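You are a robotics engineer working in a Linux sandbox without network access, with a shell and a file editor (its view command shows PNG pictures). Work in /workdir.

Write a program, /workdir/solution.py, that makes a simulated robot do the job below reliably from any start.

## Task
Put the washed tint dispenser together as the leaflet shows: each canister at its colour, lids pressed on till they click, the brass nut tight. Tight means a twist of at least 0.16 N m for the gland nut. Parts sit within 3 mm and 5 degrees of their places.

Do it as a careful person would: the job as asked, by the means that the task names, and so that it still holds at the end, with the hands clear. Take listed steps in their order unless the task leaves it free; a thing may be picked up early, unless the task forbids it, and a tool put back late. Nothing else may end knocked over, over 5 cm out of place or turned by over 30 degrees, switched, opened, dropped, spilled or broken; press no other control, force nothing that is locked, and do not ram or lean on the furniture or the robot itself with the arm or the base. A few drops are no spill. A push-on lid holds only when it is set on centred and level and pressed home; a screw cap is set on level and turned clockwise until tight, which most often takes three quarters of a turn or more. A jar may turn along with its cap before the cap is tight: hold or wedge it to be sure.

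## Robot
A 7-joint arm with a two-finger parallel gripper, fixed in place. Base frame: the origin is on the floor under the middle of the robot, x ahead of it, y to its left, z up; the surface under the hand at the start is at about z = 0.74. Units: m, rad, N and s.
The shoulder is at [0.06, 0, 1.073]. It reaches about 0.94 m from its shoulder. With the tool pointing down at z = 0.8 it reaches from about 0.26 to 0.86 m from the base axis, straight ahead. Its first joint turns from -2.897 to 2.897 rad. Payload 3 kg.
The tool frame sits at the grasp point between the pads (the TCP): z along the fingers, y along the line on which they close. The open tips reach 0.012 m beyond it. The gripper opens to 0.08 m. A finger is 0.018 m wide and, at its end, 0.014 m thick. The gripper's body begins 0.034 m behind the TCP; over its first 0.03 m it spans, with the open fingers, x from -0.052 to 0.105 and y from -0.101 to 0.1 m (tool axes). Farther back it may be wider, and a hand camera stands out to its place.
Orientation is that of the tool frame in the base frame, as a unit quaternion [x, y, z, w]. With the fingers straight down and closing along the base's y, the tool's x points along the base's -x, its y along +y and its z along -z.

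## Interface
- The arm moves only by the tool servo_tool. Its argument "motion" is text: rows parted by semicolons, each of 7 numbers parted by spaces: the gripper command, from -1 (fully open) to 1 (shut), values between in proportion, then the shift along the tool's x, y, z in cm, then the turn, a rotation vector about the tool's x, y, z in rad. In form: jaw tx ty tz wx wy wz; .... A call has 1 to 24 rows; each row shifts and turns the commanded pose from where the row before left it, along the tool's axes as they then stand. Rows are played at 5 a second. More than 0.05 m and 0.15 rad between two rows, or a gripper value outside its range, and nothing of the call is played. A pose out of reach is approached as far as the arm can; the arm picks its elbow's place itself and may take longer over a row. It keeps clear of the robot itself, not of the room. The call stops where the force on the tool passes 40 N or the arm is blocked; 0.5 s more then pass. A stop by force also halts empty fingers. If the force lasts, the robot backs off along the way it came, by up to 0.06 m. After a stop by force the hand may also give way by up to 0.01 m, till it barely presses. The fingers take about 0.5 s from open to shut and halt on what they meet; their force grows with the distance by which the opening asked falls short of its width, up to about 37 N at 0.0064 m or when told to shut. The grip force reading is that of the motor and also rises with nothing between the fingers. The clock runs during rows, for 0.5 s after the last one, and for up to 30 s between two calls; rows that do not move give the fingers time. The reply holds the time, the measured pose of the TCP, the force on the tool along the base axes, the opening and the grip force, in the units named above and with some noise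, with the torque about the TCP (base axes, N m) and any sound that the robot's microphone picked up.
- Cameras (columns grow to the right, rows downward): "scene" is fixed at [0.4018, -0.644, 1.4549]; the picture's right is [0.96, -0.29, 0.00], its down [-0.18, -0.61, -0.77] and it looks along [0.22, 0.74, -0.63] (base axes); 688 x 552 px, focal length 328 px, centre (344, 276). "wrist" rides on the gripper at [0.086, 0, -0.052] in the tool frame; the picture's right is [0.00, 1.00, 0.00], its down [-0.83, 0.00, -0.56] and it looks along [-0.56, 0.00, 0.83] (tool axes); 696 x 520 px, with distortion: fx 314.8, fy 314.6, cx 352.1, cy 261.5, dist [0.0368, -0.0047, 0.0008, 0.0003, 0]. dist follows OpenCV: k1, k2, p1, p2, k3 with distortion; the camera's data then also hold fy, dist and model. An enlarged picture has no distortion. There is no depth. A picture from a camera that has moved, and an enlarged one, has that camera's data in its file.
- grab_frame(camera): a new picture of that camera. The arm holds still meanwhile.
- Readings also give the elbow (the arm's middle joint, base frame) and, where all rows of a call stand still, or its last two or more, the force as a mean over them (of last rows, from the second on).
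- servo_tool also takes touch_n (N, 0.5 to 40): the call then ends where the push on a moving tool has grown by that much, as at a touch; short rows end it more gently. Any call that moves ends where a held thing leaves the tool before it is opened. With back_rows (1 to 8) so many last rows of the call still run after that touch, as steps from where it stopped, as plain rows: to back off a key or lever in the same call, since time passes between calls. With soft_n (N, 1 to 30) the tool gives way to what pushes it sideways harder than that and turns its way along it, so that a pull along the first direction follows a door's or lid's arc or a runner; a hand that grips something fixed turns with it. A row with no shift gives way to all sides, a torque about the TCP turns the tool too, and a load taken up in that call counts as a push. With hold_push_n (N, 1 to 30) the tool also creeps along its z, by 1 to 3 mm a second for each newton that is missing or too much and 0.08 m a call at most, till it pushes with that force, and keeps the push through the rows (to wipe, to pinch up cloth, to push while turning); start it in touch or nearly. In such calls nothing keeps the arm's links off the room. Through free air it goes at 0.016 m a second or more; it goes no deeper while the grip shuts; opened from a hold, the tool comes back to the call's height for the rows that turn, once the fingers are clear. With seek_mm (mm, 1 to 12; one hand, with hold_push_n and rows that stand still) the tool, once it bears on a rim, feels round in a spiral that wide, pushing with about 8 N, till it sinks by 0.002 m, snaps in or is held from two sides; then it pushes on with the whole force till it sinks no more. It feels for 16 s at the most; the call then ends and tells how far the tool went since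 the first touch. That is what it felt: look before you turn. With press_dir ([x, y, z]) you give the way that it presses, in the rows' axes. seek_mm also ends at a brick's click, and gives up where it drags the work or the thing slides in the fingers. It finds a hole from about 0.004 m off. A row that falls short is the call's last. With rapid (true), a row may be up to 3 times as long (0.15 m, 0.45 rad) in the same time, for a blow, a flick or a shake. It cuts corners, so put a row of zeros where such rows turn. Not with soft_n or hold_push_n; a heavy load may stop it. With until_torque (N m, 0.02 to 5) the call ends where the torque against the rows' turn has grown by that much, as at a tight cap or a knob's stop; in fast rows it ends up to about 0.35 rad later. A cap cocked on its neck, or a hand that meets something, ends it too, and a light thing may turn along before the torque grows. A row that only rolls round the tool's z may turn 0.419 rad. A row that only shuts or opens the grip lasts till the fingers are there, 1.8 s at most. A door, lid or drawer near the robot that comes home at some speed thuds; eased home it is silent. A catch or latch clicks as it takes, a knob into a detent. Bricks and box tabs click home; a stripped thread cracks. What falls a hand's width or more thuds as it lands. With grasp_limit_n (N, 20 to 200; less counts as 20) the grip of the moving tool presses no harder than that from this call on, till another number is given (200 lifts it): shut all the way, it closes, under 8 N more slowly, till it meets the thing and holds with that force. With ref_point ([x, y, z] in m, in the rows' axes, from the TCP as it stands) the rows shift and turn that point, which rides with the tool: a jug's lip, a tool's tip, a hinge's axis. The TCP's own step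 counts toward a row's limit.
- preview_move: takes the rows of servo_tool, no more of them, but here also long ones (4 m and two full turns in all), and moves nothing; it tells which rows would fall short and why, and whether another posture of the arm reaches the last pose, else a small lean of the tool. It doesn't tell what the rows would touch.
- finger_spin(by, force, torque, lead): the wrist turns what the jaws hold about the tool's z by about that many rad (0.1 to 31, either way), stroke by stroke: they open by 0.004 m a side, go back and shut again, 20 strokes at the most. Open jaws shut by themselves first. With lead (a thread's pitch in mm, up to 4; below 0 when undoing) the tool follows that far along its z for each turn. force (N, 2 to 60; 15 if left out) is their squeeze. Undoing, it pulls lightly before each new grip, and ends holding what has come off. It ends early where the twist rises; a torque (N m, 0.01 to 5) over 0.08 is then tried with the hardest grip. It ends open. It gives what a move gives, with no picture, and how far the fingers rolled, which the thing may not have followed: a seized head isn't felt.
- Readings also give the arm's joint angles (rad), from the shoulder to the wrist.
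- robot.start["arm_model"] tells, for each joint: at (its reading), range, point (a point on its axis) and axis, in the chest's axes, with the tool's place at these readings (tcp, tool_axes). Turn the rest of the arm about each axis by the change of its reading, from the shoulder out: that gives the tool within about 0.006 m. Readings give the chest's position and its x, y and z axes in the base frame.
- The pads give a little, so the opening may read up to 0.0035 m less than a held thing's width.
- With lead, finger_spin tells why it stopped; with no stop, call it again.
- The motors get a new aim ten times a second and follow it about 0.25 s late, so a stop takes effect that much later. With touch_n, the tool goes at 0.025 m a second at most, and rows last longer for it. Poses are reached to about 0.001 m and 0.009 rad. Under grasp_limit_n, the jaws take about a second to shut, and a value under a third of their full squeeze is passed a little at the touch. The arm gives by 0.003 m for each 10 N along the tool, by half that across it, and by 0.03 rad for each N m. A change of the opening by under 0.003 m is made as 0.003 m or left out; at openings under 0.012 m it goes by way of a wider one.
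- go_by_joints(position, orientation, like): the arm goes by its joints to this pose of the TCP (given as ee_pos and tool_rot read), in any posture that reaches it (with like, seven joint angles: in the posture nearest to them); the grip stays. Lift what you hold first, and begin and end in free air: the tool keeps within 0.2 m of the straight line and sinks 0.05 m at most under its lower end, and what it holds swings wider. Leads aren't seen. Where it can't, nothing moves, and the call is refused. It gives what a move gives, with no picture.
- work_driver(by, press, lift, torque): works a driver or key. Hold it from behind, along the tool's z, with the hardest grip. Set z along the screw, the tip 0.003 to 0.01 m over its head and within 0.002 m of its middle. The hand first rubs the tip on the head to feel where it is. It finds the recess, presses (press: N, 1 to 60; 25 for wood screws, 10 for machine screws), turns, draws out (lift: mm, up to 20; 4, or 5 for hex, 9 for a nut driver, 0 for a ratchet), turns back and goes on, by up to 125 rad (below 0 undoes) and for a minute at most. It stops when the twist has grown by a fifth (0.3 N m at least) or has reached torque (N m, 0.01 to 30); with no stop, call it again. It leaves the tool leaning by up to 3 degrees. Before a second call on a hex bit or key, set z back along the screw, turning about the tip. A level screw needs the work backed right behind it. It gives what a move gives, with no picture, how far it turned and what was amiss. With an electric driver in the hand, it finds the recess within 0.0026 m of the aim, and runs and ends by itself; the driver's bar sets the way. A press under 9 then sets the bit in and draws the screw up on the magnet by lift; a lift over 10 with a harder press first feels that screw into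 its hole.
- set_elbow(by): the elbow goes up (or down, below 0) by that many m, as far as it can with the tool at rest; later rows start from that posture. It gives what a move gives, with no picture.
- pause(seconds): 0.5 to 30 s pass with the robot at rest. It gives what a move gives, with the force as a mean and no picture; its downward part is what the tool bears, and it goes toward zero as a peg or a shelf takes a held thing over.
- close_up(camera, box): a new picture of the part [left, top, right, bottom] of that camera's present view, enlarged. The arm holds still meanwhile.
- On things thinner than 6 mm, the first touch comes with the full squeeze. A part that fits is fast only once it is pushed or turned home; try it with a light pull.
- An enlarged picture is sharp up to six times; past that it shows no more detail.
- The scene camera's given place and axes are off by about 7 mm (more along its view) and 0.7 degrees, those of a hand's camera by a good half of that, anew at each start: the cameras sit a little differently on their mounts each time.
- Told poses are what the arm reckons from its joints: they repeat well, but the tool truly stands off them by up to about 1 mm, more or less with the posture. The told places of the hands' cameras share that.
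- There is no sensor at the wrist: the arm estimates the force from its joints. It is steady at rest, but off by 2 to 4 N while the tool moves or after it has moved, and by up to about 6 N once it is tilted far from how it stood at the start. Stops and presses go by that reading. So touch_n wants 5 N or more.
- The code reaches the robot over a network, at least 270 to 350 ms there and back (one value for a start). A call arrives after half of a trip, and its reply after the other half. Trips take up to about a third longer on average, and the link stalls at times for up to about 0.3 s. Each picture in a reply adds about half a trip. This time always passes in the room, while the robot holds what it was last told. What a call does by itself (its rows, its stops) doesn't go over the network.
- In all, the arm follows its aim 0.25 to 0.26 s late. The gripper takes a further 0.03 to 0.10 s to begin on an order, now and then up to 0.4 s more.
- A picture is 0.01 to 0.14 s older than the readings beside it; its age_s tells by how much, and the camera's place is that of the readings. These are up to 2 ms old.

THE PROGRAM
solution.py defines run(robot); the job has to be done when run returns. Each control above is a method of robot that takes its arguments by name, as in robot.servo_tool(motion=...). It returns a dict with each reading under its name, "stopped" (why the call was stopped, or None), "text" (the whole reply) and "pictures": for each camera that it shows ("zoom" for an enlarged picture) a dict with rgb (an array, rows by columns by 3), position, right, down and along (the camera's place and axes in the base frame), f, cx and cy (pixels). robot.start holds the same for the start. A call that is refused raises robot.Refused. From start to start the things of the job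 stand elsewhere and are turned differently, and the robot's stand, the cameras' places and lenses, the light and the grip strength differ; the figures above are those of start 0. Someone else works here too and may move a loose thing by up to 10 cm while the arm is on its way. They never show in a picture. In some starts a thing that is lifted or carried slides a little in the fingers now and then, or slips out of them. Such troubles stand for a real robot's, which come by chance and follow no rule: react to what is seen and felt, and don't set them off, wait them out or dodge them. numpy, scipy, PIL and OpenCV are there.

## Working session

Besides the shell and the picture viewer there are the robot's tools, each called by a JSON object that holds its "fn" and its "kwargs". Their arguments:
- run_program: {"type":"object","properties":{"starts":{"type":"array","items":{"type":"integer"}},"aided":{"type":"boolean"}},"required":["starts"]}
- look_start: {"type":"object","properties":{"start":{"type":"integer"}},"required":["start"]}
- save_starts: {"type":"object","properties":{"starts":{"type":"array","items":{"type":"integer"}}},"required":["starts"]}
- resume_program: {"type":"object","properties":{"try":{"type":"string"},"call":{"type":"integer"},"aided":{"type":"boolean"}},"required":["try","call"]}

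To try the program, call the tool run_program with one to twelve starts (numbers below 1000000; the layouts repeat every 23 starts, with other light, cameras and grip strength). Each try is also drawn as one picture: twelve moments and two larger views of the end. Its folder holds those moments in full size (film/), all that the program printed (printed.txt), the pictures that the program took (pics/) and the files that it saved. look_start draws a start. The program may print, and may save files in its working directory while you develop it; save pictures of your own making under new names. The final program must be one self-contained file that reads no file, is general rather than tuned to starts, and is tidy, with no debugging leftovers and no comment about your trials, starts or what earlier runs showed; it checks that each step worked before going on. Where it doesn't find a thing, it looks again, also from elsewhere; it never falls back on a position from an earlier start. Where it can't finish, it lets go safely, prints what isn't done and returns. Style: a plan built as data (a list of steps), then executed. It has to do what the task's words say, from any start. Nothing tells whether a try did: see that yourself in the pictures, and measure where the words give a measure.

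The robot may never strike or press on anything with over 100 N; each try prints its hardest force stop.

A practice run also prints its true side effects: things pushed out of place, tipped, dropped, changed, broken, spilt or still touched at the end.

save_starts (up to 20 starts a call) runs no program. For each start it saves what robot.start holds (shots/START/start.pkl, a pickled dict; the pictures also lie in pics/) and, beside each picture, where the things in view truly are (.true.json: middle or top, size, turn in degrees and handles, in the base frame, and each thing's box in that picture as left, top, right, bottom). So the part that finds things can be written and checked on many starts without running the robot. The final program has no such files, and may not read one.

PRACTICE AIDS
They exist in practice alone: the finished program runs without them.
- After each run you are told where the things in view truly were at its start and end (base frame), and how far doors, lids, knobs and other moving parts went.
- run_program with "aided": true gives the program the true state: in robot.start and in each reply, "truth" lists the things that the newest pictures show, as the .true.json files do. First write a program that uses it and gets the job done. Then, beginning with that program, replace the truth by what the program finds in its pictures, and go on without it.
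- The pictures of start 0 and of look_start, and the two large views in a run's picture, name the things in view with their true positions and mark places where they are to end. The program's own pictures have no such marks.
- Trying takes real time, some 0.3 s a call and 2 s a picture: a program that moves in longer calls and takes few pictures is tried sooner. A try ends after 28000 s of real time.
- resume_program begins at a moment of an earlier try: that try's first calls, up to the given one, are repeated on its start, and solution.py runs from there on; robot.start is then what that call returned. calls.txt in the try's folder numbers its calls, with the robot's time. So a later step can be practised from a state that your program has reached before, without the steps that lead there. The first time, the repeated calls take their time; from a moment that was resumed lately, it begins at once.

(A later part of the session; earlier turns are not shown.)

```bash
cd /workdir && ls && wc -l src/*.py dev/hooks.py && cat build.sh && cat src/a_base.py
```

```text
__pycache__
build.sh
dev
pics
runs
shots
solution.py
src
start0
  322 src/a_base.py
  153 src/b_fit.py
   52 src/c_stereo.py
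  221 src/d_parts.py
  233 src/e_bench.py
  440 src/f_job.py
   45 dev/hooks.py
 1466 total
#!/bin/sh
cd /workdir
if [ "$1" = final ]; then cat src/*.py | grep -v '^ *note(' > solution.py; else cat src/*.py dev/hooks.py > solution.py; fi
python -m py_compile solution.py && wc -l solution.py
"""Assembles the tint dispenser: canisters, paddles, lids, plunger and gland nut.

All lengths are in metres and all places in the base frame, unless a name says otherwise.
"""
from dataclasses import dataclass, replace
from functools import cache
from itertools import chain, product

import cv2
import numpy as np
from scipy.ndimage import gaussian_filter
from scipy.optimize import least_squares
from scipy.spatial.transform import Rotation

UP = np.array([0.0, 0.0, 1.0])
TABLE = 0.7405
DECK = TABLE + 0.045
TRAVEL = 1.03


class Trouble(Exception):
    """A step did not come out as it should."""


def heading(angle):
    return np.array([np.cos(angle), np.sin(angle), 0.0])


def wrapped(angle):
    return (angle + np.pi) % (2 * np.pi) - np.pi


def at_height(point, z):
    return np.array([point[0], point[1], z])


def apart(a, b):
    """Horizontal distance."""
    return np.hypot(a[0] - b[0], a[1] - b[1])


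# ---------------------------------------------------------------- the arm

SHOULDER = np.array([0.06, 0.0, 1.073])
YAW_RANGE = np.radians([-105, 195])
FULL_OPENING = 0.08
STILL = [[0] * 6] * 2


def attitude(yaw, tilt):
    """Tool axes for fingers that point down, leaning by tilt towards the heading yaw."""
    ahead, left = heading(yaw), heading(yaw + np.pi / 2)
    return np.c_[-np.cos(tilt) * ahead - np.sin(tilt) * UP, left, np.sin(tilt) * ahead - np.cos(tilt) * UP]


def azimuth(point):
    return np.arctan2(point[1], point[0] - SHOULDER[0])


def wrist_of(point, along):
    """The middle of the last joint, and the wrist centre, which stands off its axis towards the shoulder."""
    flange = point - 0.207 * along
    inward = np.cross(along, np.cross(SHOULDER - flange, along))
    return flange, flange + 0.088 * inward / np.linalg.norm(inward)


def in_reach(point, yaw, tilt, span=0.712):
    flange, wrist = wrist_of(point, attitude(yaw, tilt)[:, 2])
    return (0.27 < np.linalg.norm(wrist - SHOULDER) < span and apart(flange, SHOULDER) > 0.29
            and YAW_RANGE[0] < yaw - azimuth(point) < YAW_RANGE[1])


def wrist_allows(point, yaw, tilt):
    """Whether the wrist stays bent the usual way and its last joint in range, with the elbow up."""
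    _, left, along = attitude(yaw, tilt).T
    flange, wrist = wrist_of(point, along)
    span, out = np.linalg.norm(wrist - SHOULDER), heading(azimuth(flange))
    slant = np.arccos((SHOULDER - wrist)[2] / span) - np.arccos((0.393 ** 2 + span ** 2 - 0.326 ** 2) / (2 * 0.393 * span)) - 0.21
    hinge = np.cross(np.sin(slant) * out - np.cos(slant) * UP, along)
    turn = yaw - azimuth(point)
    roll = turn + wrapped(np.arctan2(np.cross(left, hinge) @ along, left @ hinge) - turn)
    return slant > np.arctan2(along @ out, -along[2]) - 0.1 and YAW_RANGE[0] < roll < YAW_RANGE[1]


def yaw_at(point, way):
    """A heading as a yaw, counted round the way that the wrist can turn at a point."""
    middle = azimuth(point) + YAW_RANGE.mean()
    return middle + wrapped(way - middle)


def drawn_in(point, yaw, tilt):
    """The nearest place in easy reach, on the line from the shoulder's foot through the point."""
    way = heading(azimuth(point))
    for shift in sorted(np.arange(-0.5, 0.3, 0.004), key=abs):
        if in_reach(point + shift * way, yaw, tilt, 0.7):
            return point + shift * way
    raise Trouble('a pose is out of reach')


class Arm:
    """Turns poses into rows, and keeps track of the commanded pose that the rows build on."""

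    def __init__(self, robot):
        self.robot = robot
        self.opening, self.heard = FULL_OPENING, ''
        self.height_error = 0.0    # by how much the told poses are too high
        self.read(robot.start)
        self.aim_here()

    def read(self, reply):
        self.reply = reply
        self.place = reply['ee_pos'] - self.height_error * UP
        self.axes = Rotation.from_quat(reply['tool_rot']).as_matrix()
        self.width = reply['gripper_width']
        self.heard += str(reply.get('heard', ''))
        return reply

    def aim_here(self):
        self.aim, self.aim_axes = self.place.copy(), self.axes.copy()
        self.yaw = yaw_at(self.place, np.arctan2(-self.axes[0, 1], self.axes[1, 1]))
        self.tilt = np.arcsin(-self.axes[2, 0])

    def play(self, rows, **guards):
        """Returns whether the rows ran to their end."""
        jaw = 1 - 2 * self.opening / FULL_OPENING
        for first in range(0, len(rows), 24):
            motion = '; '.join(' '.join(f'{v:.5f}' for v in (jaw, *row)) for row in rows[first:first + 24])
            try:
                reply = self.read(self.robot.servo_tool(motion=motion, **guards))
            except self.robot.Refused as refusal:
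                self.aim_here()
                raise Trouble(f'a move was refused: {refusal}') from refusal
            if reply['stopped'] or any(key.startswith('out of reach') for key in reply):
                self.aim_here()
                if 'left the tool' in str(reply['stopped']):
                    raise Trouble('it slipped out of the fingers')
                return False
        return True

    def rows_to(self, point, yaw, tilt, step, turn=0.13):
        swing = abs(yaw - self.yaw) + abs(tilt - self.tilt)
        count = int(max(np.linalg.norm(point - self.aim) / step, swing / turn)) + 1
        rows, shift = [], (point - self.aim) / count
        for share in np.arange(1, count + 1) / count:
            axes = attitude(self.yaw + share * (yaw - self.yaw), self.tilt + share * (tilt - self.tilt))
            rows.append([*(100 * shift @ self.aim_axes), *Rotation.from_matrix(self.aim_axes.T @ axes).as_rotvec()])
            self.aim_axes = axes
        self.aim, self.yaw, self.tilt = np.array(point), yaw, tilt
        return rows

    def run_through(self, poses, step):
        """Moves through free air, and takes its bearings anew where the commanded pose has crept off the reckoned one."""
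        if not self.play([row for pose in poses for row in self.rows_to(*pose, step)]):
            raise Trouble(self.reply['stopped'] or 'a pose is out of reach')
        if np.linalg.norm(self.place - self.aim) > 0.0015 or abs(self.axes - self.aim_axes).max() > 0.012:
            self.aim_here()

    def move(self, point, yaw=None, tilt=None, step=0.025):
        self.run_through([(point, self.yaw if yaw is None else yaw, self.tilt if tilt is None else tilt)], step)

    def rise(self, z):
        self.move(at_height(self.aim, max(z, self.aim[2])))

    def shift(self, way, step=0.02, **guards):
        """A fine move without turning. Returns whether it ran to its end."""
        return self.play(self.rows_to(self.aim + way, self.yaw, self.tilt, step) + STILL, **guards)

    def right_elbow(self):
        """Brings the elbow back over the line from shoulder to hand, for it wanders sideways on long moves."""
        joints = np.array(self.reply['joint angles'])
        if abs(joints[2]) < 0.35:
            return
        model, goal = self.robot.start['arm_model'], Rotation.from_matrix(self.aim_axes)

        def miss(angles):
            place, axes = np.array(model['tcp']), Rotation.from_matrix(np.transpose(model['tool_axes']))
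            for angle, point, axis in zip((angles - model['at'])[::-1], model['point'][::-1], model['axis'][::-1]):
                turn = Rotation.from_rotvec(angle * np.array(axis))
                place, axes = point + turn.apply(place - point), turn * axes
            return np.r_[place + self.reply['chest position'] - self.aim, (axes * goal.inv()).as_rotvec(), angles[2]]

        seed = [azimuth(self.aim), joints[1], 0, joints[3], 0, joints[5], azimuth(self.aim) - self.yaw]
        try:
            self.read(self.robot.go_by_joints(position=(self.aim + self.height_error * UP).tolist(),
                                              orientation=goal.as_quat().tolist(), like=least_squares(miss, seed).x.tolist()))
        except self.robot.Refused:
            self.read(self.robot.set_elbow(by=0.3))

    def travel(self, point, yaw, tilt, step=0.045):
        """A long move, kept within easy reach, with the elbow seen to on the way."""
        start, goal = np.r_[self.aim, self.yaw, self.tilt], np.r_[point, yaw, tilt]
        count = int(max(np.abs(goal - start)[3:].sum() / 0.12, np.linalg.norm(point - self.aim) / 0.04)) + 1
        for leg in np.array_split(np.linspace(start, goal, count + 1)[1:], count // 14 + 1):
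            self.run_through([(drawn_in(pose[:3], *pose[3:]), *pose[3:]) for pose in leg], step)
            self.right_elbow()

    def sink(self, depth, step):
        """Goes straight down till a touch that lasts, since the force is only an estimate. Returns whether it got there."""
        goal = self.aim - depth * UP
        for _ in range(4):
            before = self.place[2]
            if self.shift(goal - self.aim, step, touch_n=6):
                return True
            if before - self.place[2] < 0.0015:
                break
        return False

    def push(self, force, twist=0.0, **guards):
        """Presses straight down with a force, meanwhile turning about the vertical, and eases off again."""
        rows = (self.rows_to(self.aim, self.yaw + twist, self.tilt, 1, 0.08) if twist else STILL) + STILL
        if self.play(rows, hold_push_n=force, press_dir=(-UP @ self.aim_axes).tolist(), **guards):
            self.shift(0.0003 * force * UP)
            self.aim_here()

    def grip(self, opening):
        self.opening = min(opening, FULL_OPENING)
        self.play(STILL)
        return self.width


# ---------------------------------------------------------------- pictures

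CAMERA_PLACE = np.array([0.086, 0.0, -0.052])
CAMERA_SIGHT = np.array([-0.562, 0.0, 0.827])
CELL = 0.0015


class View:
    """A picture of the hand's camera, with the tool's pose and the jaws' width at that time."""

    def __init__(self, reply, mount):
        picture = reply['pictures']['wrist']
        self.image = np.sqrt(cv2.GaussianBlur(picture['rgb'].astype(np.float32), (0, 0), 0.8) + 8)
        left, _, right = np.linalg.svd(np.c_[picture['right'], picture['down'], picture['along']])
        self.told_axes, self.told_eye = left @ right, np.array(picture['position'])
        self.focal = np.array([picture['f'], picture.get('fy', picture['f'])])
        self.centre = np.array([picture['cx'], picture['cy']]) - 0.5
        self.size = np.array(self.image.shape[1::-1])
        self.distortion = picture.get('dist', [0] * 5)
        self.told_tool, self.tool_axes = np.array(reply['ee_pos']), Rotation.from_quat(reply['tool_rot']).as_matrix()
        self.width, self.held = reply['gripper_width'], []
        self.remount(mount)

    def remount(self, mount):
        """Sets how the camera sits off its told pose: a shift and a turn in its own axes, and the arm's height error."""
        self.tool = self.told_tool - mount[6] * UP
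        self.eye = self.told_eye + self.told_axes @ mount[:3] - mount[6] * UP
        self.axes = self.told_axes @ Rotation.from_rotvec(mount[3:6]).as_matrix()

    def project(self, points):
        local = (points - self.eye) @ self.axes
        depth = np.maximum(local[..., 2], 1e-3)
        x, y = np.clip(local[..., 0] / depth, -2, 2), np.clip(local[..., 1] / depth, -2, 2)
        k1, k2, p1, p2, k3 = self.distortion
        rr = x * x + y * y
        gain = 1 + rr * (k1 + rr * (k2 + rr * k3))
        bent = [x * gain + 2 * p1 * x * y + p2 * (rr + 2 * x * x), y * gain + p1 * (rr + 2 * y * y) + 2 * p2 * x * y]
        return np.stack(bent, -1) * self.focal + self.centre

    def sample(self, pixels):
        pixels = pixels.astype(np.float32)
        return cv2.remap(self.image, pixels[..., 0], pixels[..., 1], cv2.INTER_LINEAR, borderMode=cv2.BORDER_REPLICATE)

    def tint(self, points):
        """Red and blue against green on a plain face, as logarithms."""
        red, green, blue = np.log(np.median(self.sample(self.project(np.array([points])))[0], 0) ** 2 - 5)
        return np.array([red - green, blue - green])

    def inside(self, pixels):
        return ((pixels > 2) & (pixels < self.size - 3)).all(-1)


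def grid(middle, half, z):
    steps = np.arange(-half, half, CELL)
    x, y = np.meshgrid(middle[0] + steps, middle[1] + steps, indexing='ij')
    return np.stack([x, y, np.full_like(x, z)], -1)


def ring_kernel(radius, width=0.7):
    half = int(radius / CELL + 3 * width) + 1
    x, y = np.mgrid[-half:half + 1, -half:half + 1]
    weight = np.exp(-0.5 * ((np.hypot(x, y) - radius / CELL) / width) ** 2)
    return weight / weight.sum(), np.exp(2j * np.arctan2(y, x))


def edge_grain(view, points):
    """The edges on a level grid, as complex numbers with twice the angle of their normals; and the colours there."""
    pixels = view.project(points)
    flat = view.sample(pixels)
    slope = (cv2.Scharr(flat, -1, 0, 1) + 1j * cv2.Scharr(flat, -1, 1, 0)) / 32
    return (slope ** 2).sum(2) / ((abs(slope) ** 2).sum(2) + 0.15 ** 2) * view.inside(pixels), flat


def roundness(view, points, radii):
    """For each point of a level grid, how well edges trace circles of these radii round it (1 at best)."""
    grain, flat = edge_grain(view, points)
    score = 0
    for radius in radii:
        weight, direction = ring_kernel(radius)
        score = score + sum(cv2.filter2D(part(grain).copy(), -1, weight * part(direction)) for part in (np.real, np.imag))
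    return score / len(radii), flat


HUES = {'red': (0.82, -0.41, -0.41), 'yellow': (0.49, 0.32, -0.81), 'blue': (-0.61, -0.16, 0.77)}
RING_ALONG = {'red': 0.075, 'yellow': 0.0, 'blue': -0.075}


def spot_dispenser(view, middle, half):
    """The best row of three coloured rings in a view: score (3 at best), middle ring's place, heading."""
    points = grid(middle, half, 0.8)
    score, flat = roundness(view, points, (0.0256, 0.030))
    tone = np.log(flat)
    contrast = cv2.filter2D(tone, -1, ring_kernel(0.028)[0]) - cv2.filter2D(tone, -1, ring_kernel(0.008, 3)[0])
    rings = {colour: cv2.dilate(score.clip(0, 1) * (contrast @ hue / 0.2).clip(0, 1), np.ones((3, 3)))
             for colour, hue in HUES.items()}
    found = []
    for angle in np.radians(np.arange(0, 360, 2)):
        total = sum(np.roll(rings[colour], np.rint(-along / CELL * heading(angle)[:2]).astype(int), (0, 1))
                    for colour, along in RING_ALONG.items())
        cell = np.unravel_index(total.argmax(), total.shape)
        found.append((total[cell], points[cell], angle))
    return max(found, key=lambda entry: entry[0])
```

```bash
cd /workdir && cat src/b_fit.py src/c_stereo.py
```

```text
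# ---------------------------------------------------------------- fitting round things to pictures

@dataclass(frozen=True)
class Shape:
    """A round thing on its foot: stacked drums (radius, bottom, top) and further circles (radius, height)."""
    drums: tuple
    circles: tuple = ()


def behind_drum(points, eye, radius, bottom, top):
    ray = eye - points
    ends = (np.array([[bottom + 2e-4], [top - 2e-4]]) - points[:, 2]) / (ray[:, 2] + 1e-9)
    enter, leave = ends.min(0).clip(0, 1), ends.max(0).clip(0, 1)
    nearest = (-(points * ray)[:, :2].sum(1) / (ray[:, :2] ** 2).sum(1)).clip(enter, leave)
    return (enter < leave) & (np.linalg.norm((points + nearest[:, None] * ray)[:, :2], axis=1) < radius - 1e-4)


def behind_fingers(view, points):
    eye, hidden = (view.eye - view.tool) @ view.tool_axes, False
    ray = (points - view.tool) @ view.tool_axes - eye + 1e-9
    for side in (-1, 1):
        for half, thick, front, back in ((0.0105, 0.017, 0.014, -0.012), (0.013, 0.03, -0.008, -0.06)):
            box = np.array([[-half, side * (view.width / 2 - 0.001), back], [half, side * (view.width / 2 + thick), front]])
            ends = (box[:, None] - eye) / ray
            hidden = hidden | (ends.min(0).max(1) < np.minimum(ends.max(0).min(1), 1))
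    return hidden


def outline(view, shape, foot, axes, others=()):
    """Points and tangents of the edges that a view should show of a shape, in the shape's own frame."""
    eye = (view.eye - foot) @ axes
    points, tangents = [], []
    for radius, z in {*shape.circles, *((radius, z) for radius, *ends in shape.drums for z in ends)}:
        turn = np.exp(2j * np.pi * np.linspace(0, 1, int(np.clip(3500 * radius, 16, 80)), endpoint=False))
        points.append(np.c_[radius * turn.real, radius * turn.imag, np.full(len(turn), z)])
        tangents.append(np.c_[-turn.imag, turn.real, np.zeros(len(turn))])
    for radius, bottom, top in shape.drums:
        heights = np.arange(bottom + 0.002, top - 0.001, 0.002)
        if np.hypot(*eye[:2]) > 1.5 * radius:
            for side in (-1, 1):
                angle = np.arctan2(eye[1], eye[0]) + side * np.arccos(radius / np.hypot(*eye[:2]))
                points.append(radius * heading(angle) + np.outer(heights, UP))
                tangents.append(np.tile(UP, (len(heights), 1)))
    points, tangents = np.vstack(points), np.vstack(tangents)
    placed = foot + points @ axes.T
    shown = view.inside(view.project(placed)) & ~behind_fingers(view, placed)
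    for other, other_foot, other_axes in ((shape, foot, axes), *view.held, *others):
        for drum in other.drums:
            shown &= ~behind_drum((placed - other_foot) @ other_axes, (view.eye - other_foot) @ other_axes, *drum)
    return points[shown], tangents[shown]


def likeness(view, shape, foot, axes, points, grain, shifts):
    """How well a level grid's edges trace a shape near the grid's middle, for each pair of shifts by so many cells."""
    local, tangents = outline(view, shape, foot, axes)
    rays = foot + np.array([local, local + 1e-4 * tangents]) @ axes.T - view.eye
    flat, further = view.eye + rays * (points[0, 0, 2] - view.eye[2]) / rays[..., 2:]
    i, j = np.rint((flat - points[0, 0])[:, :2] / CELL).astype(int).clip(-shifts[0], len(points) - shifts[-1] - 1).T
    normals = -np.exp(2j * np.angle((further - flat) @ [1, 1j, 0]))
    traced = grain[i[:, None, None] + shifts[:, None], j[:, None, None] + shifts]
    return np.tensordot(normals.conj(), traced, 1).real / max(len(local), 100)


def find_edges(view, points, tangents, reach):
    """The strongest edge across each outline point: its pixel, its normal in metres per pixel, its weight."""
    pixels = view.project(points)
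    along = view.project(points + 1e-4 * tangents) - pixels
    along /= np.linalg.norm(along, axis=1, keepdims=True) + 1e-12
    across = along[:, ::-1] * [1, -1]
    scale = view.focal[0] / ((points - view.eye) @ view.axes[:, 2])
    span = max(1.5, round(2 * reach * np.median(scale)) / 2)
    steps = np.arange(-span - 1, span + 1.1, 0.5)
    lines = pixels[:, None] + steps[:, None] * across[:, None]
    profile = sum(view.sample(lines + shift * along[:, None]) ** 2 for shift in (-1.5, 0, 1.5)) / 3
    slope = np.linalg.norm((profile[:, 2:] - profile[:, :-2]) / np.sqrt(4 * profile.mean(1, keepdims=True)), axis=2)
    peaks = (slope[:, 1:-1] >= slope[:, 2:]) & (slope[:, 1:-1] >= slope[:, :-2])
    best = (slope[:, 1:-1] * peaks * np.exp(-(steps[2:-2] / span) ** 2)).argmax(1)
    before, peak, after = (slope[np.arange(len(best)), best + k] for k in range(3))
    offset = steps[best + 2] + (0.25 * (before - after) / np.minimum(before - 2 * peak + after, -1e-6)).clip(-0.5, 0.5)
    weight = ((peak - 0.08) / 0.3).clip(0, 1) * peaks.any(1)
    return pixels + offset[:, None] * across, across / scale[:, None], weight


REACHES = (0.002, 0.001, 0.0006)


def fit(views, model, guess, spread, reaches=REACHES, others=()):
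    """Adjusts the numbers of model(numbers, view) -> [(shape, foot, axes)] to the edges in the views.

    The spread tells how far each number may be from its guess. Also returns the share of the outline that was met.
    """
    guess, stiffness = np.array(guess, float), np.asarray(spread, float) ** -2.0
    numbers, share = guess.copy(), 0.0
    for reach in reaches:
        seen = []
        for view in views:
            for index, (shape, foot, axes) in enumerate(model(numbers, view)):
                points, tangents = outline(view, shape, foot, axes, others)
                if len(points) > 8:
                    seen.append((view, index, points, *find_edges(view, foot + points @ axes.T, tangents @ axes.T, reach)))
        if not seen:
            return guess, 0.0

        def misses(trial):
            poses = {view: model(trial, view) for view in views}
            return np.concatenate([((view.project(poses[view][index][1] + points @ poses[view][index][2].T) - edge) * normal).sum(1)
                                   for view, index, points, edge, normal, _ in seen])

        weights = np.concatenate([entry[-1] for entry in seen])
        pixel = np.concatenate([np.linalg.norm(entry[-2], axis=1) for entry in seen])
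        miss = misses(numbers)
        slopes = np.stack([(misses(numbers + step) - miss) / 1e-5 for step in 1e-5 * np.eye(len(numbers))], 1)
        for _ in range(5):
            trust = weights / (1 + (miss / np.maximum(reach / 4, pixel / 3)) ** 2) / (pixel ** 2 + 0.0004 ** 2)
            change = np.linalg.solve(slopes.T @ (trust[:, None] * slopes) + np.diag(stiffness),
                                     slopes.T @ (trust * miss) + stiffness * (numbers - guess))
            numbers, miss = numbers - change, miss - slopes @ change
        share = np.sum(np.sqrt(weights) * (abs(miss) < np.maximum(0.0004, 0.6 * pixel))) / max(len(miss), 30)
    return numbers, share


EYE = np.eye(3)
RING_HEIGHT = 0.0135
RING = Shape((), ((0.030, RING_HEIGHT), (0.0256, RING_HEIGHT), (0.005, 0.0)))
BARREL = Shape(((0.0135, 0.04, 0.07),), ((0.0097, 0.07),))
BARREL_ALONG = -0.150


def calibrate(views, centre, angle):
    """Finds the dispenser's place (x, y) and heading together with the way the camera sits on the hand."""
    def model(numbers, view):
        view.remount(numbers[3:])
        row = [(RING, along) for along in RING_ALONG.values()] + [(BARREL, BARREL_ALONG)]
        return [(shape, at_height(numbers, DECK) + along * heading(numbers[2]), EYE) for shape, along in row]

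    def ring_pixels(view, middle, way):
        return view.project(middle + np.outer(list(RING_ALONG.values()), heading(way)))

    def misses(numbers):
        pulls = [(numbers - guess) / spread]
        for view, pixels in sightings:
            view.remount(numbers[3:])
            pulls.append((ring_pixels(view, at_height(numbers, DECK + RING_HEIGHT), numbers[2]) - pixels).ravel() / 1.5)
        return np.concatenate(pulls)

    guess = np.array([*centre[:2], angle, *np.zeros(7)])
    spread = np.array([0.02, 0.02, 0.05, 0.004, 0.004, 0.008, 0.01, 0.01, 0.01, 0.0007])
    spots = [(view, *spot_dispenser(view, centre, 0.16)) for view in views]
    sightings = [(view, ring_pixels(view, middle, way)) for view, score, middle, way in spots if score > 1.5]
    rough = least_squares(misses, guess, x_scale=spread, loss='soft_l1').x
    return fit(views, model, rough, spread, (0.002, 0.002, 0.0015, 0.001, 0.0006))


# ---------------------------------------------------------------- whatever else stands on the table

def fine_detail(view, columns):
    """The view's fine contrast, evened out and free of distortion, with a fourth layer that is 0 on fingers and known columns."""
    unknown = np.ones(view.size[::-1], np.float32)
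    for middle, radius, top in columns:
        rims = [at_height(middle, z) + (radius + 0.004) * heading(angle) for z in (TABLE, top + 0.004) for angle in np.arange(0, 6, 0.5)]
        cv2.fillConvexPoly(unknown, cv2.convexHull(np.int32(view.project(np.array(rims)))), 0)
    detail = view.image - cv2.GaussianBlur(view.image, (0, 0), 4)
    detail /= np.sqrt(cv2.GaussianBlur((detail ** 2).sum(2), (0, 0), 4) + 0.12 ** 2)[..., None]
    lens = np.array([[view.focal[0], 0, view.centre[0]], [0, view.focal[1], view.centre[1]], [0, 0, 1]])
    rays = np.dstack([*np.meshgrid(*map(np.arange, view.size)), np.ones(view.size[::-1])]) @ np.linalg.inv(lens).T
    far = view.eye + rays @ view.axes.T
    pixels = view.project(far).astype(np.float32)
    valid = view.inside(pixels) & ~behind_fingers(view, far.reshape(-1, 3)).reshape(far.shape[:2]) & (far[..., 2] < view.eye[2] - 0.35)
    layers = cv2.remap(np.dstack([detail * unknown[..., None], unknown]), pixels, None, cv2.INTER_LINEAR)
    return layers * valid[..., None], lens @ view.axes.T


def relief(views, columns, corner, cells, cell):
    """A height map by plane sweeping: places where the views' fine contrast agrees, and best so along their rays."""
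    details = [fine_detail(view, columns) for view in views]
    levels, agreement = np.arange(TABLE, 0.96, 0.003), []
    bests = [np.zeros(view.size[::-1] // 2, np.float32) for view in views]
    for z in levels:
        planes = [to_pixel @ np.c_[[0, cell, 0], [cell, 0, 0], at_height(corner, z) - view.eye]
                  for view, (_, to_pixel) in zip(views, details)]
        total, power = 0, 0
        for (layers, _), plane in zip(details, planes):
            flat = cv2.warpPerspective(layers, plane, (cells, cells), flags=cv2.INTER_LINEAR | cv2.WARP_INVERSE_MAP)
            total, power = total + flat, power + flat * flat
        count, power = total[..., 3], power[..., :3].sum(2)
        shared = cv2.blur((total[..., :3] ** 2).sum(2) - power, (5, 5))
        agreement.append(shared / cv2.blur((np.maximum(count, 9) - 1) * (power + 0.5), (5, 5)))
        favoured = agreement[-1] * (1.7 if z == TABLE else 1)
        for best, plane in zip(bests, planes):
            np.maximum(best, cv2.warpPerspective(favoured, np.diag([0.5, 0.5, 1]) @ plane, best.shape[::-1]), out=best)
    agreement = np.array(agreement)
    level, i, j = np.nonzero(agreement > 0.3)
    points, score = np.c_[corner[0] + cell * i, corner[1] + cell * j, levels[level]], agreement[level, i, j]
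    wins, sights = 0, 0
    for view, (layers, to_pixel), best in zip(views, details, bests):
        rays = (points - view.eye) @ to_pixel.T
        column, row = (rays[:, :2] / np.maximum(rays[:, 2:], 1e-3)).clip(0, view.size - 1).astype(int).T
        valid = layers[row, column, 3]
        wins, sights = wins + valid * (score > 0.9 * best[row // 2, column // 2]), sights + valid
    heights = np.zeros((cells, cells), np.float32)
    sure = wins >= np.maximum(5, 0.7 * sights)
    np.maximum.at(heights, (i[sure], j[sure]), points[sure, 2])
    return heights
```

```bash
cd /workdir && cat src/d_parts.py
```

```text
# ---------------------------------------------------------------- the parts

@dataclass(frozen=True)
class Fall:
    """How a part lies when it has fallen over, and where it is taken then."""
    leans: tuple      # angles of its axis from the upright: flat on the table, then propped on something
    grips: tuple      # heights of the grasp point for standing it up
    carries: tuple    # such heights, each with a skew of the hand against the axis, for carrying it as it lies


@dataclass(frozen=True)
class Kind:
    name: str
    shape: Shape
    grips: tuple    # heights of the grasp point over the foot, the best first
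    width: float    # width at the grasp point
    mark: tuple     # a level face that shows from above: height over the table, radii, radius of its plain colour
    tint: tuple     # that face's red and blue against the deck's grey, and how far off they may be
    proof: float    # share of its outline that a picture has to show
    guide: Shape    # what it goes into or onto, standing on the deck
    mouth: float    # height of its foot over the deck where it begins to go in or on
    rim: float      # that height where it meets the rim of its guide
    rest: float     # that height when it is in place
    fall: Fall = None
    stand: Shape = None
    sign: Shape = None     # what has to show by itself, since the rest would look the same without it

    @property
    def height(self):
        return max(z for *_, z in self.shape.drums + self.shape.circles)

    @property
    def drums(self):
        """Drums that hold it all."""
        return [*self.shape.drums, (0.005, 0.0, self.height), *([BLADES] if self.shape is PADDLE else [])]

    def span(self, skew):
        """Its width between fingers that stand askew to its axis, or at its two ends."""
        return min((self.width + 0.018 * abs(np.sin(skew))) / abs(np.cos(skew)), self.height) if skew else self.width


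CANISTER = Shape(((0.025, 0.0, 0.075),), ((0.022, 0.075),))
PADDLE = Shape(((0.021, 0.0, 0.003), (0.004, 0.046, 0.060), (0.0061, 0.060, 0.104)), ((0.0038, 0.108),))
BLADES = (0.019, 0.003, 0.046)
LID = Shape(((0.0285, 0.0, 0.013),), ((0.0077, 0.013),))
PLUNGER = Shape(((0.009, 0.0, 0.014), (0.006, 0.014, 0.108)), ((0.004, 0.112),))
HOLDER = Shape(((0.024, 0.0, 0.030),), ((0.0106, 0.030),))
NUT = Shape(((0.0178, 0.0, 0.014),), ((0.007, 0.014),))
CANISTER_TINTS = {'red': (0.9, -0.17, 0.45), 'yellow': (0.17, -1.0, 0.55), 'blue': (-0.13, 0.5, 0.35)}
SKEWS = (0.0, 0.3, -0.3, 0.55, -0.55)
CANISTER_FALL = Fall((1.57, 1.3, 1.85), (0.062, 0.070), (*product((0.0375, 0.062, 0.013), SKEWS), (0.0375, np.pi / 2)))
ROD_GRIPS = (0.072, 0.086, 0.1)
ROD_CARRIES = tuple(product(ROD_GRIPS, (*SKEWS, 0.9, -0.9)))
KINDS = {kind.name: kind for kind in (
    *(Kind(f'{colour} canister', CANISTER, grips=(0.062, 0.070), width=0.050, mark=(0.075, (0.025, 0.022), 0.0235),
           tint=tint, proof=0.4, guide=RING, mouth=0.014, rim=0.014, rest=0.0, fall=CANISTER_FALL,
           sign=Shape((), CANISTER.circles)) for colour, tint in CANISTER_TINTS.items()),
    Kind('paddle', PADDLE, grips=(0.092, 0.101), width=0.0122, mark=(0.003, (0.021,), 0.015),
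         tint=(0.03, -0.04, 0.12), proof=0.5, guide=CANISTER, mouth=0.075, rim=0.075, rest=0.005,
         fall=Fall((1.72, 1.6, 1.45, 1.25), ROD_GRIPS, ROD_CARRIES)),
    Kind('lid', LID, grips=(0.016, 0.018), width=0.0565, mark=(0.013, (0.0285, 0.0077), 0.018),
         tint=(0.01, 0.02, 0.14), proof=0.6, guide=CANISTER, mouth=0.113, rim=0.075, rest=0.067),
    Kind('plunger', PLUNGER, grips=(0.096, 0.104), width=0.012, mark=(0.030, (0.024, 0.0106), 0.017),
         tint=(0.19, -0.31, 0.16), proof=0.55, guide=BARREL, mouth=0.070, rim=0.070, rest=0.0,
         fall=Fall((1.6, 1.35, 1.1), ROD_GRIPS, ROD_CARRIES), stand=HOLDER, sign=PLUNGER),
    Kind('nut', NUT, grips=(0.0165, 0.018), width=0.035, mark=(0.014, (0.0178, 0.007), 0.0125),
         tint=(0.27, -1.15, 0.5), proof=0.55, guide=BARREL, mouth=0.112, rim=0.070, rest=0.066))}
BARE_PLUNGER = replace(KINDS['plunger'], mark=(0.014, (0.009,), 0.0075), tint=(0.0, 0.0, 0.3), stand=None)


def bare(kind):
    """A kind as it looks without its stand."""
    return BARE_PLUNGER if kind.stand else kind


@dataclass(eq=False)
class Part:
    kind: Kind
    foot: np.ndarray
    seat: str = None
    way: float = 0.0     # for a fallen part, the heading from its foot to its top
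    lean: float = 0.0    # and the angle of its axis from the upright
    doubt: int = 0

    @classmethod
    def standing(cls, kind, spot):
        return cls(kind, at_height(spot, TABLE + (0.005 if kind.stand else 0.0)))

    @classmethod
    def lying(cls, kind, spot, way, lean):
        """With its middle over a spot, and its lowest point on the table."""
        z = max(radius * np.sin(lean) - end * np.cos(lean) for radius, *ends in kind.shape.drums for end in ends)
        return cls(kind, at_height(spot - kind.height / 2 * np.sin(lean) * heading(way), TABLE + z), way=way, lean=lean)

    @property
    def axes(self):
        return attitude(self.way, np.pi - self.lean)

    @property
    def middle(self):
        return self.foot + self.kind.height / 2 * self.axes[:, 2]

    @property
    def stray(self):
        return not self.seat and (self.lean != 0 or self.kind is BARE_PLUNGER)

    def back(self):
        """Points along the side of its topmost drum that is uppermost when it lies."""
        radius, bottom, top = self.kind.shape.drums[-1]
        return [self.foot + self.axes @ at_height(radius * heading(angle), z)
                for angle in (-0.6, 0, 0.6) for z in np.linspace(bottom + 0.005, top - 0.005, 8)]

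    def grasp_point(self, height, tilt, skew):
        """A point of its axis, or of its wall for a grip by the ends, raised as far as keeps tilted fingertips off the table."""
        point = self.foot + height * self.axes[:, 2]
        if abs(np.cos(skew)) < 0.1:
            point -= (self.kind.width / 2 - 0.003) * attitude(self.way + skew, tilt)[:, 2]
        return at_height(point, max(point[2], TABLE + 0.0022 + 0.012 * np.cos(tilt) + 0.009 * abs(np.sin(tilt))))

    def meets(self, points):
        """Whether any of these points is in it or as good as touches it."""
        x, y, z = ((points - self.foot) @ self.axes).T
        return any(((np.hypot(x, y) < radius + 0.002) & (bottom - 0.002 < z) & (z < top + 0.002)).any()
                   for radius, bottom, top in self.kind.drums)

    def pieces(self):
        stand = [(self.kind.stand, at_height(self.foot, TABLE), EYE)] if self.kind.stand and not self.seat else []
        return [(self.kind.shape, self.foot, self.axes), *stand]

    def columns(self):
        """Upright columns (middle, radius, top) that hold it all."""
        levels = [(self.foot + z * self.axes[:, 2], radius)
                  for radius, bottom, top in self.kind.drums for z in np.linspace(top, bottom, 8 if self.lean else 1)]
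        stand = [(foot, radius, foot[2] + top) for shape, foot, _ in self.pieces()[1:] for radius, _, top in shape.drums]
        return [*stand, *((middle, radius, middle[2] + radius * np.sin(self.lean)) for middle, radius in levels)]


@dataclass
class Hold:
    """How a part sits in the fingers."""
    kind: Kind
    offset: np.ndarray    # from the grasp point to the part's foot: ahead, to the left and up when the part is upright
    tilt: float           # the tool's tilt at which the part is upright

    def pose(self, tool, tool_axes):
        axes = tool_axes @ attitude(0, self.tilt).T
        return self.kind.shape, tool + axes @ self.offset, axes

    def refitted(self, view):
        """The hold as a view shows it, also where the part has slid down in the fingers."""
        def hold(numbers):
            return Hold(self.kind, numbers[:3], numbers[3])

        down = -UP @ self.pose(view.tool, view.tool_axes)[2]
        fits = [fit([view], lambda numbers, _: [hold(numbers).pose(view.tool, view.tool_axes)],
                    [*(self.offset + slide * down), self.tilt], (0.002, 0.001, 0.002, 0.02)) for slide in np.arange(0, 0.016, 0.003)]
        numbers, share = max(fits, key=lambda entry: entry[1] + 0.12 * (entry is fits[0]))
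        note('watch', view.width, hold(numbers), share, [round(float(entry[1]), 2) for entry in fits])
        return hold(numbers)


# ---------------------------------------------------------------- room for the hand

MAP_CELL = 0.002
MAP_CELLS = 560
MARGINS = np.arange(9) * MAP_CELL


def box_skin(low, high, spacing=0.005):
    """Points on the faces of a box."""
    axes = [np.linspace(a, b, int(abs(b - a) / spacing) + 2) for a, b in zip(low, high)]
    points = np.stack(np.meshgrid(*axes), -1).reshape(-1, 3)
    return points[((points == low) | (points == high)).any(1)]


@cache
def hand_points(opening):
    """The skin of the hand and its camera in the tool frame."""
    boxes = [((-0.019, -0.098, -0.04), (0.019, 0.098, -0.0345)), ((-0.052, -0.017, -0.08), (-0.029, 0.017, -0.045)),
             ((0.086, -0.016, -0.06), (0.102, 0.016, -0.049)), ((0.07, -0.016, -0.08), (0.11, 0.016, -0.061), 0.008),
             ((-0.022, -0.104, -0.09), (0.022, 0.104, -0.046), 0.012)]
    for side in (-1, 1):
        boxes += [((-0.009, side * opening / 2, 0.0), (0.009, side * (opening / 2 + 0.015), 0.012)),
                  ((-0.0105, side * opening / 2, -0.016), (0.0105, side * (opening / 2 + 0.020), -0.008)),
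                  ((-0.0105, side * opening / 2, -0.026), (0.0105, side * (opening / 2 + 0.026), -0.018))]
    neck = [0.05 * heading(angle) - back * UP for back in (0.1, 0.13, 0.16) for angle in np.arange(0, 2 * np.pi, 0.2)]
    return np.vstack([*(box_skin(*box) for box in boxes), neck])


WRIST_BALL = np.array([0.07 * (np.sin(low) * heading(angle) - np.cos(low) * UP)
                       for low in (0.15, 0.4, 0.7, 1.0, 1.3) for angle in np.arange(0, 2 * np.pi, 0.25)])


class Room:
    """A height map that tells how much room the hand has."""

    def __init__(self, heights, corner):
        self.corner = corner
        self.grown = np.dstack([cv2.dilate(heights, cv2.getStructuringElement(cv2.MORPH_ELLIPSE, (2 * k + 1,) * 2))
                                for k in range(len(MARGINS))])

    def cells(self, points):
        return tuple(np.rint((points[:, :2] - self.corner) / MAP_CELL).astype(int).clip(0, MAP_CELLS - 1).T)

    def free_round(self, spots):
        """How far the table is free round each of these spots."""
        return MAP_CELL * cv2.distanceTransform(np.uint8(self.grown[..., 0] == 0), cv2.DIST_L2, 5)[self.cells(spots)]

    def gap(self, skin, point, yaw, tilt):
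        """The least gap between hand and anything else at a pose, up to the widest margin; below 0 if out of the question."""
        if not in_reach(point, yaw, tilt):
            return -1.0
        axes = attitude(yaw, tilt)
        points = np.vstack([point + skin @ axes.T, wrist_of(point, axes[:, 2])[1] + WRIST_BALL])
        if points[:, 2].min() < TABLE + 0.002:
            return -1.0
        i, j = self.cells(points)
        near = points[:, 2] < self.grown[i, j, -1] + MARGINS[-1]
        return np.hypot(MARGINS, (points[near, 2:] - self.grown[i[near], j[near]]).clip(0)).min(initial=MARGINS[-1])
```

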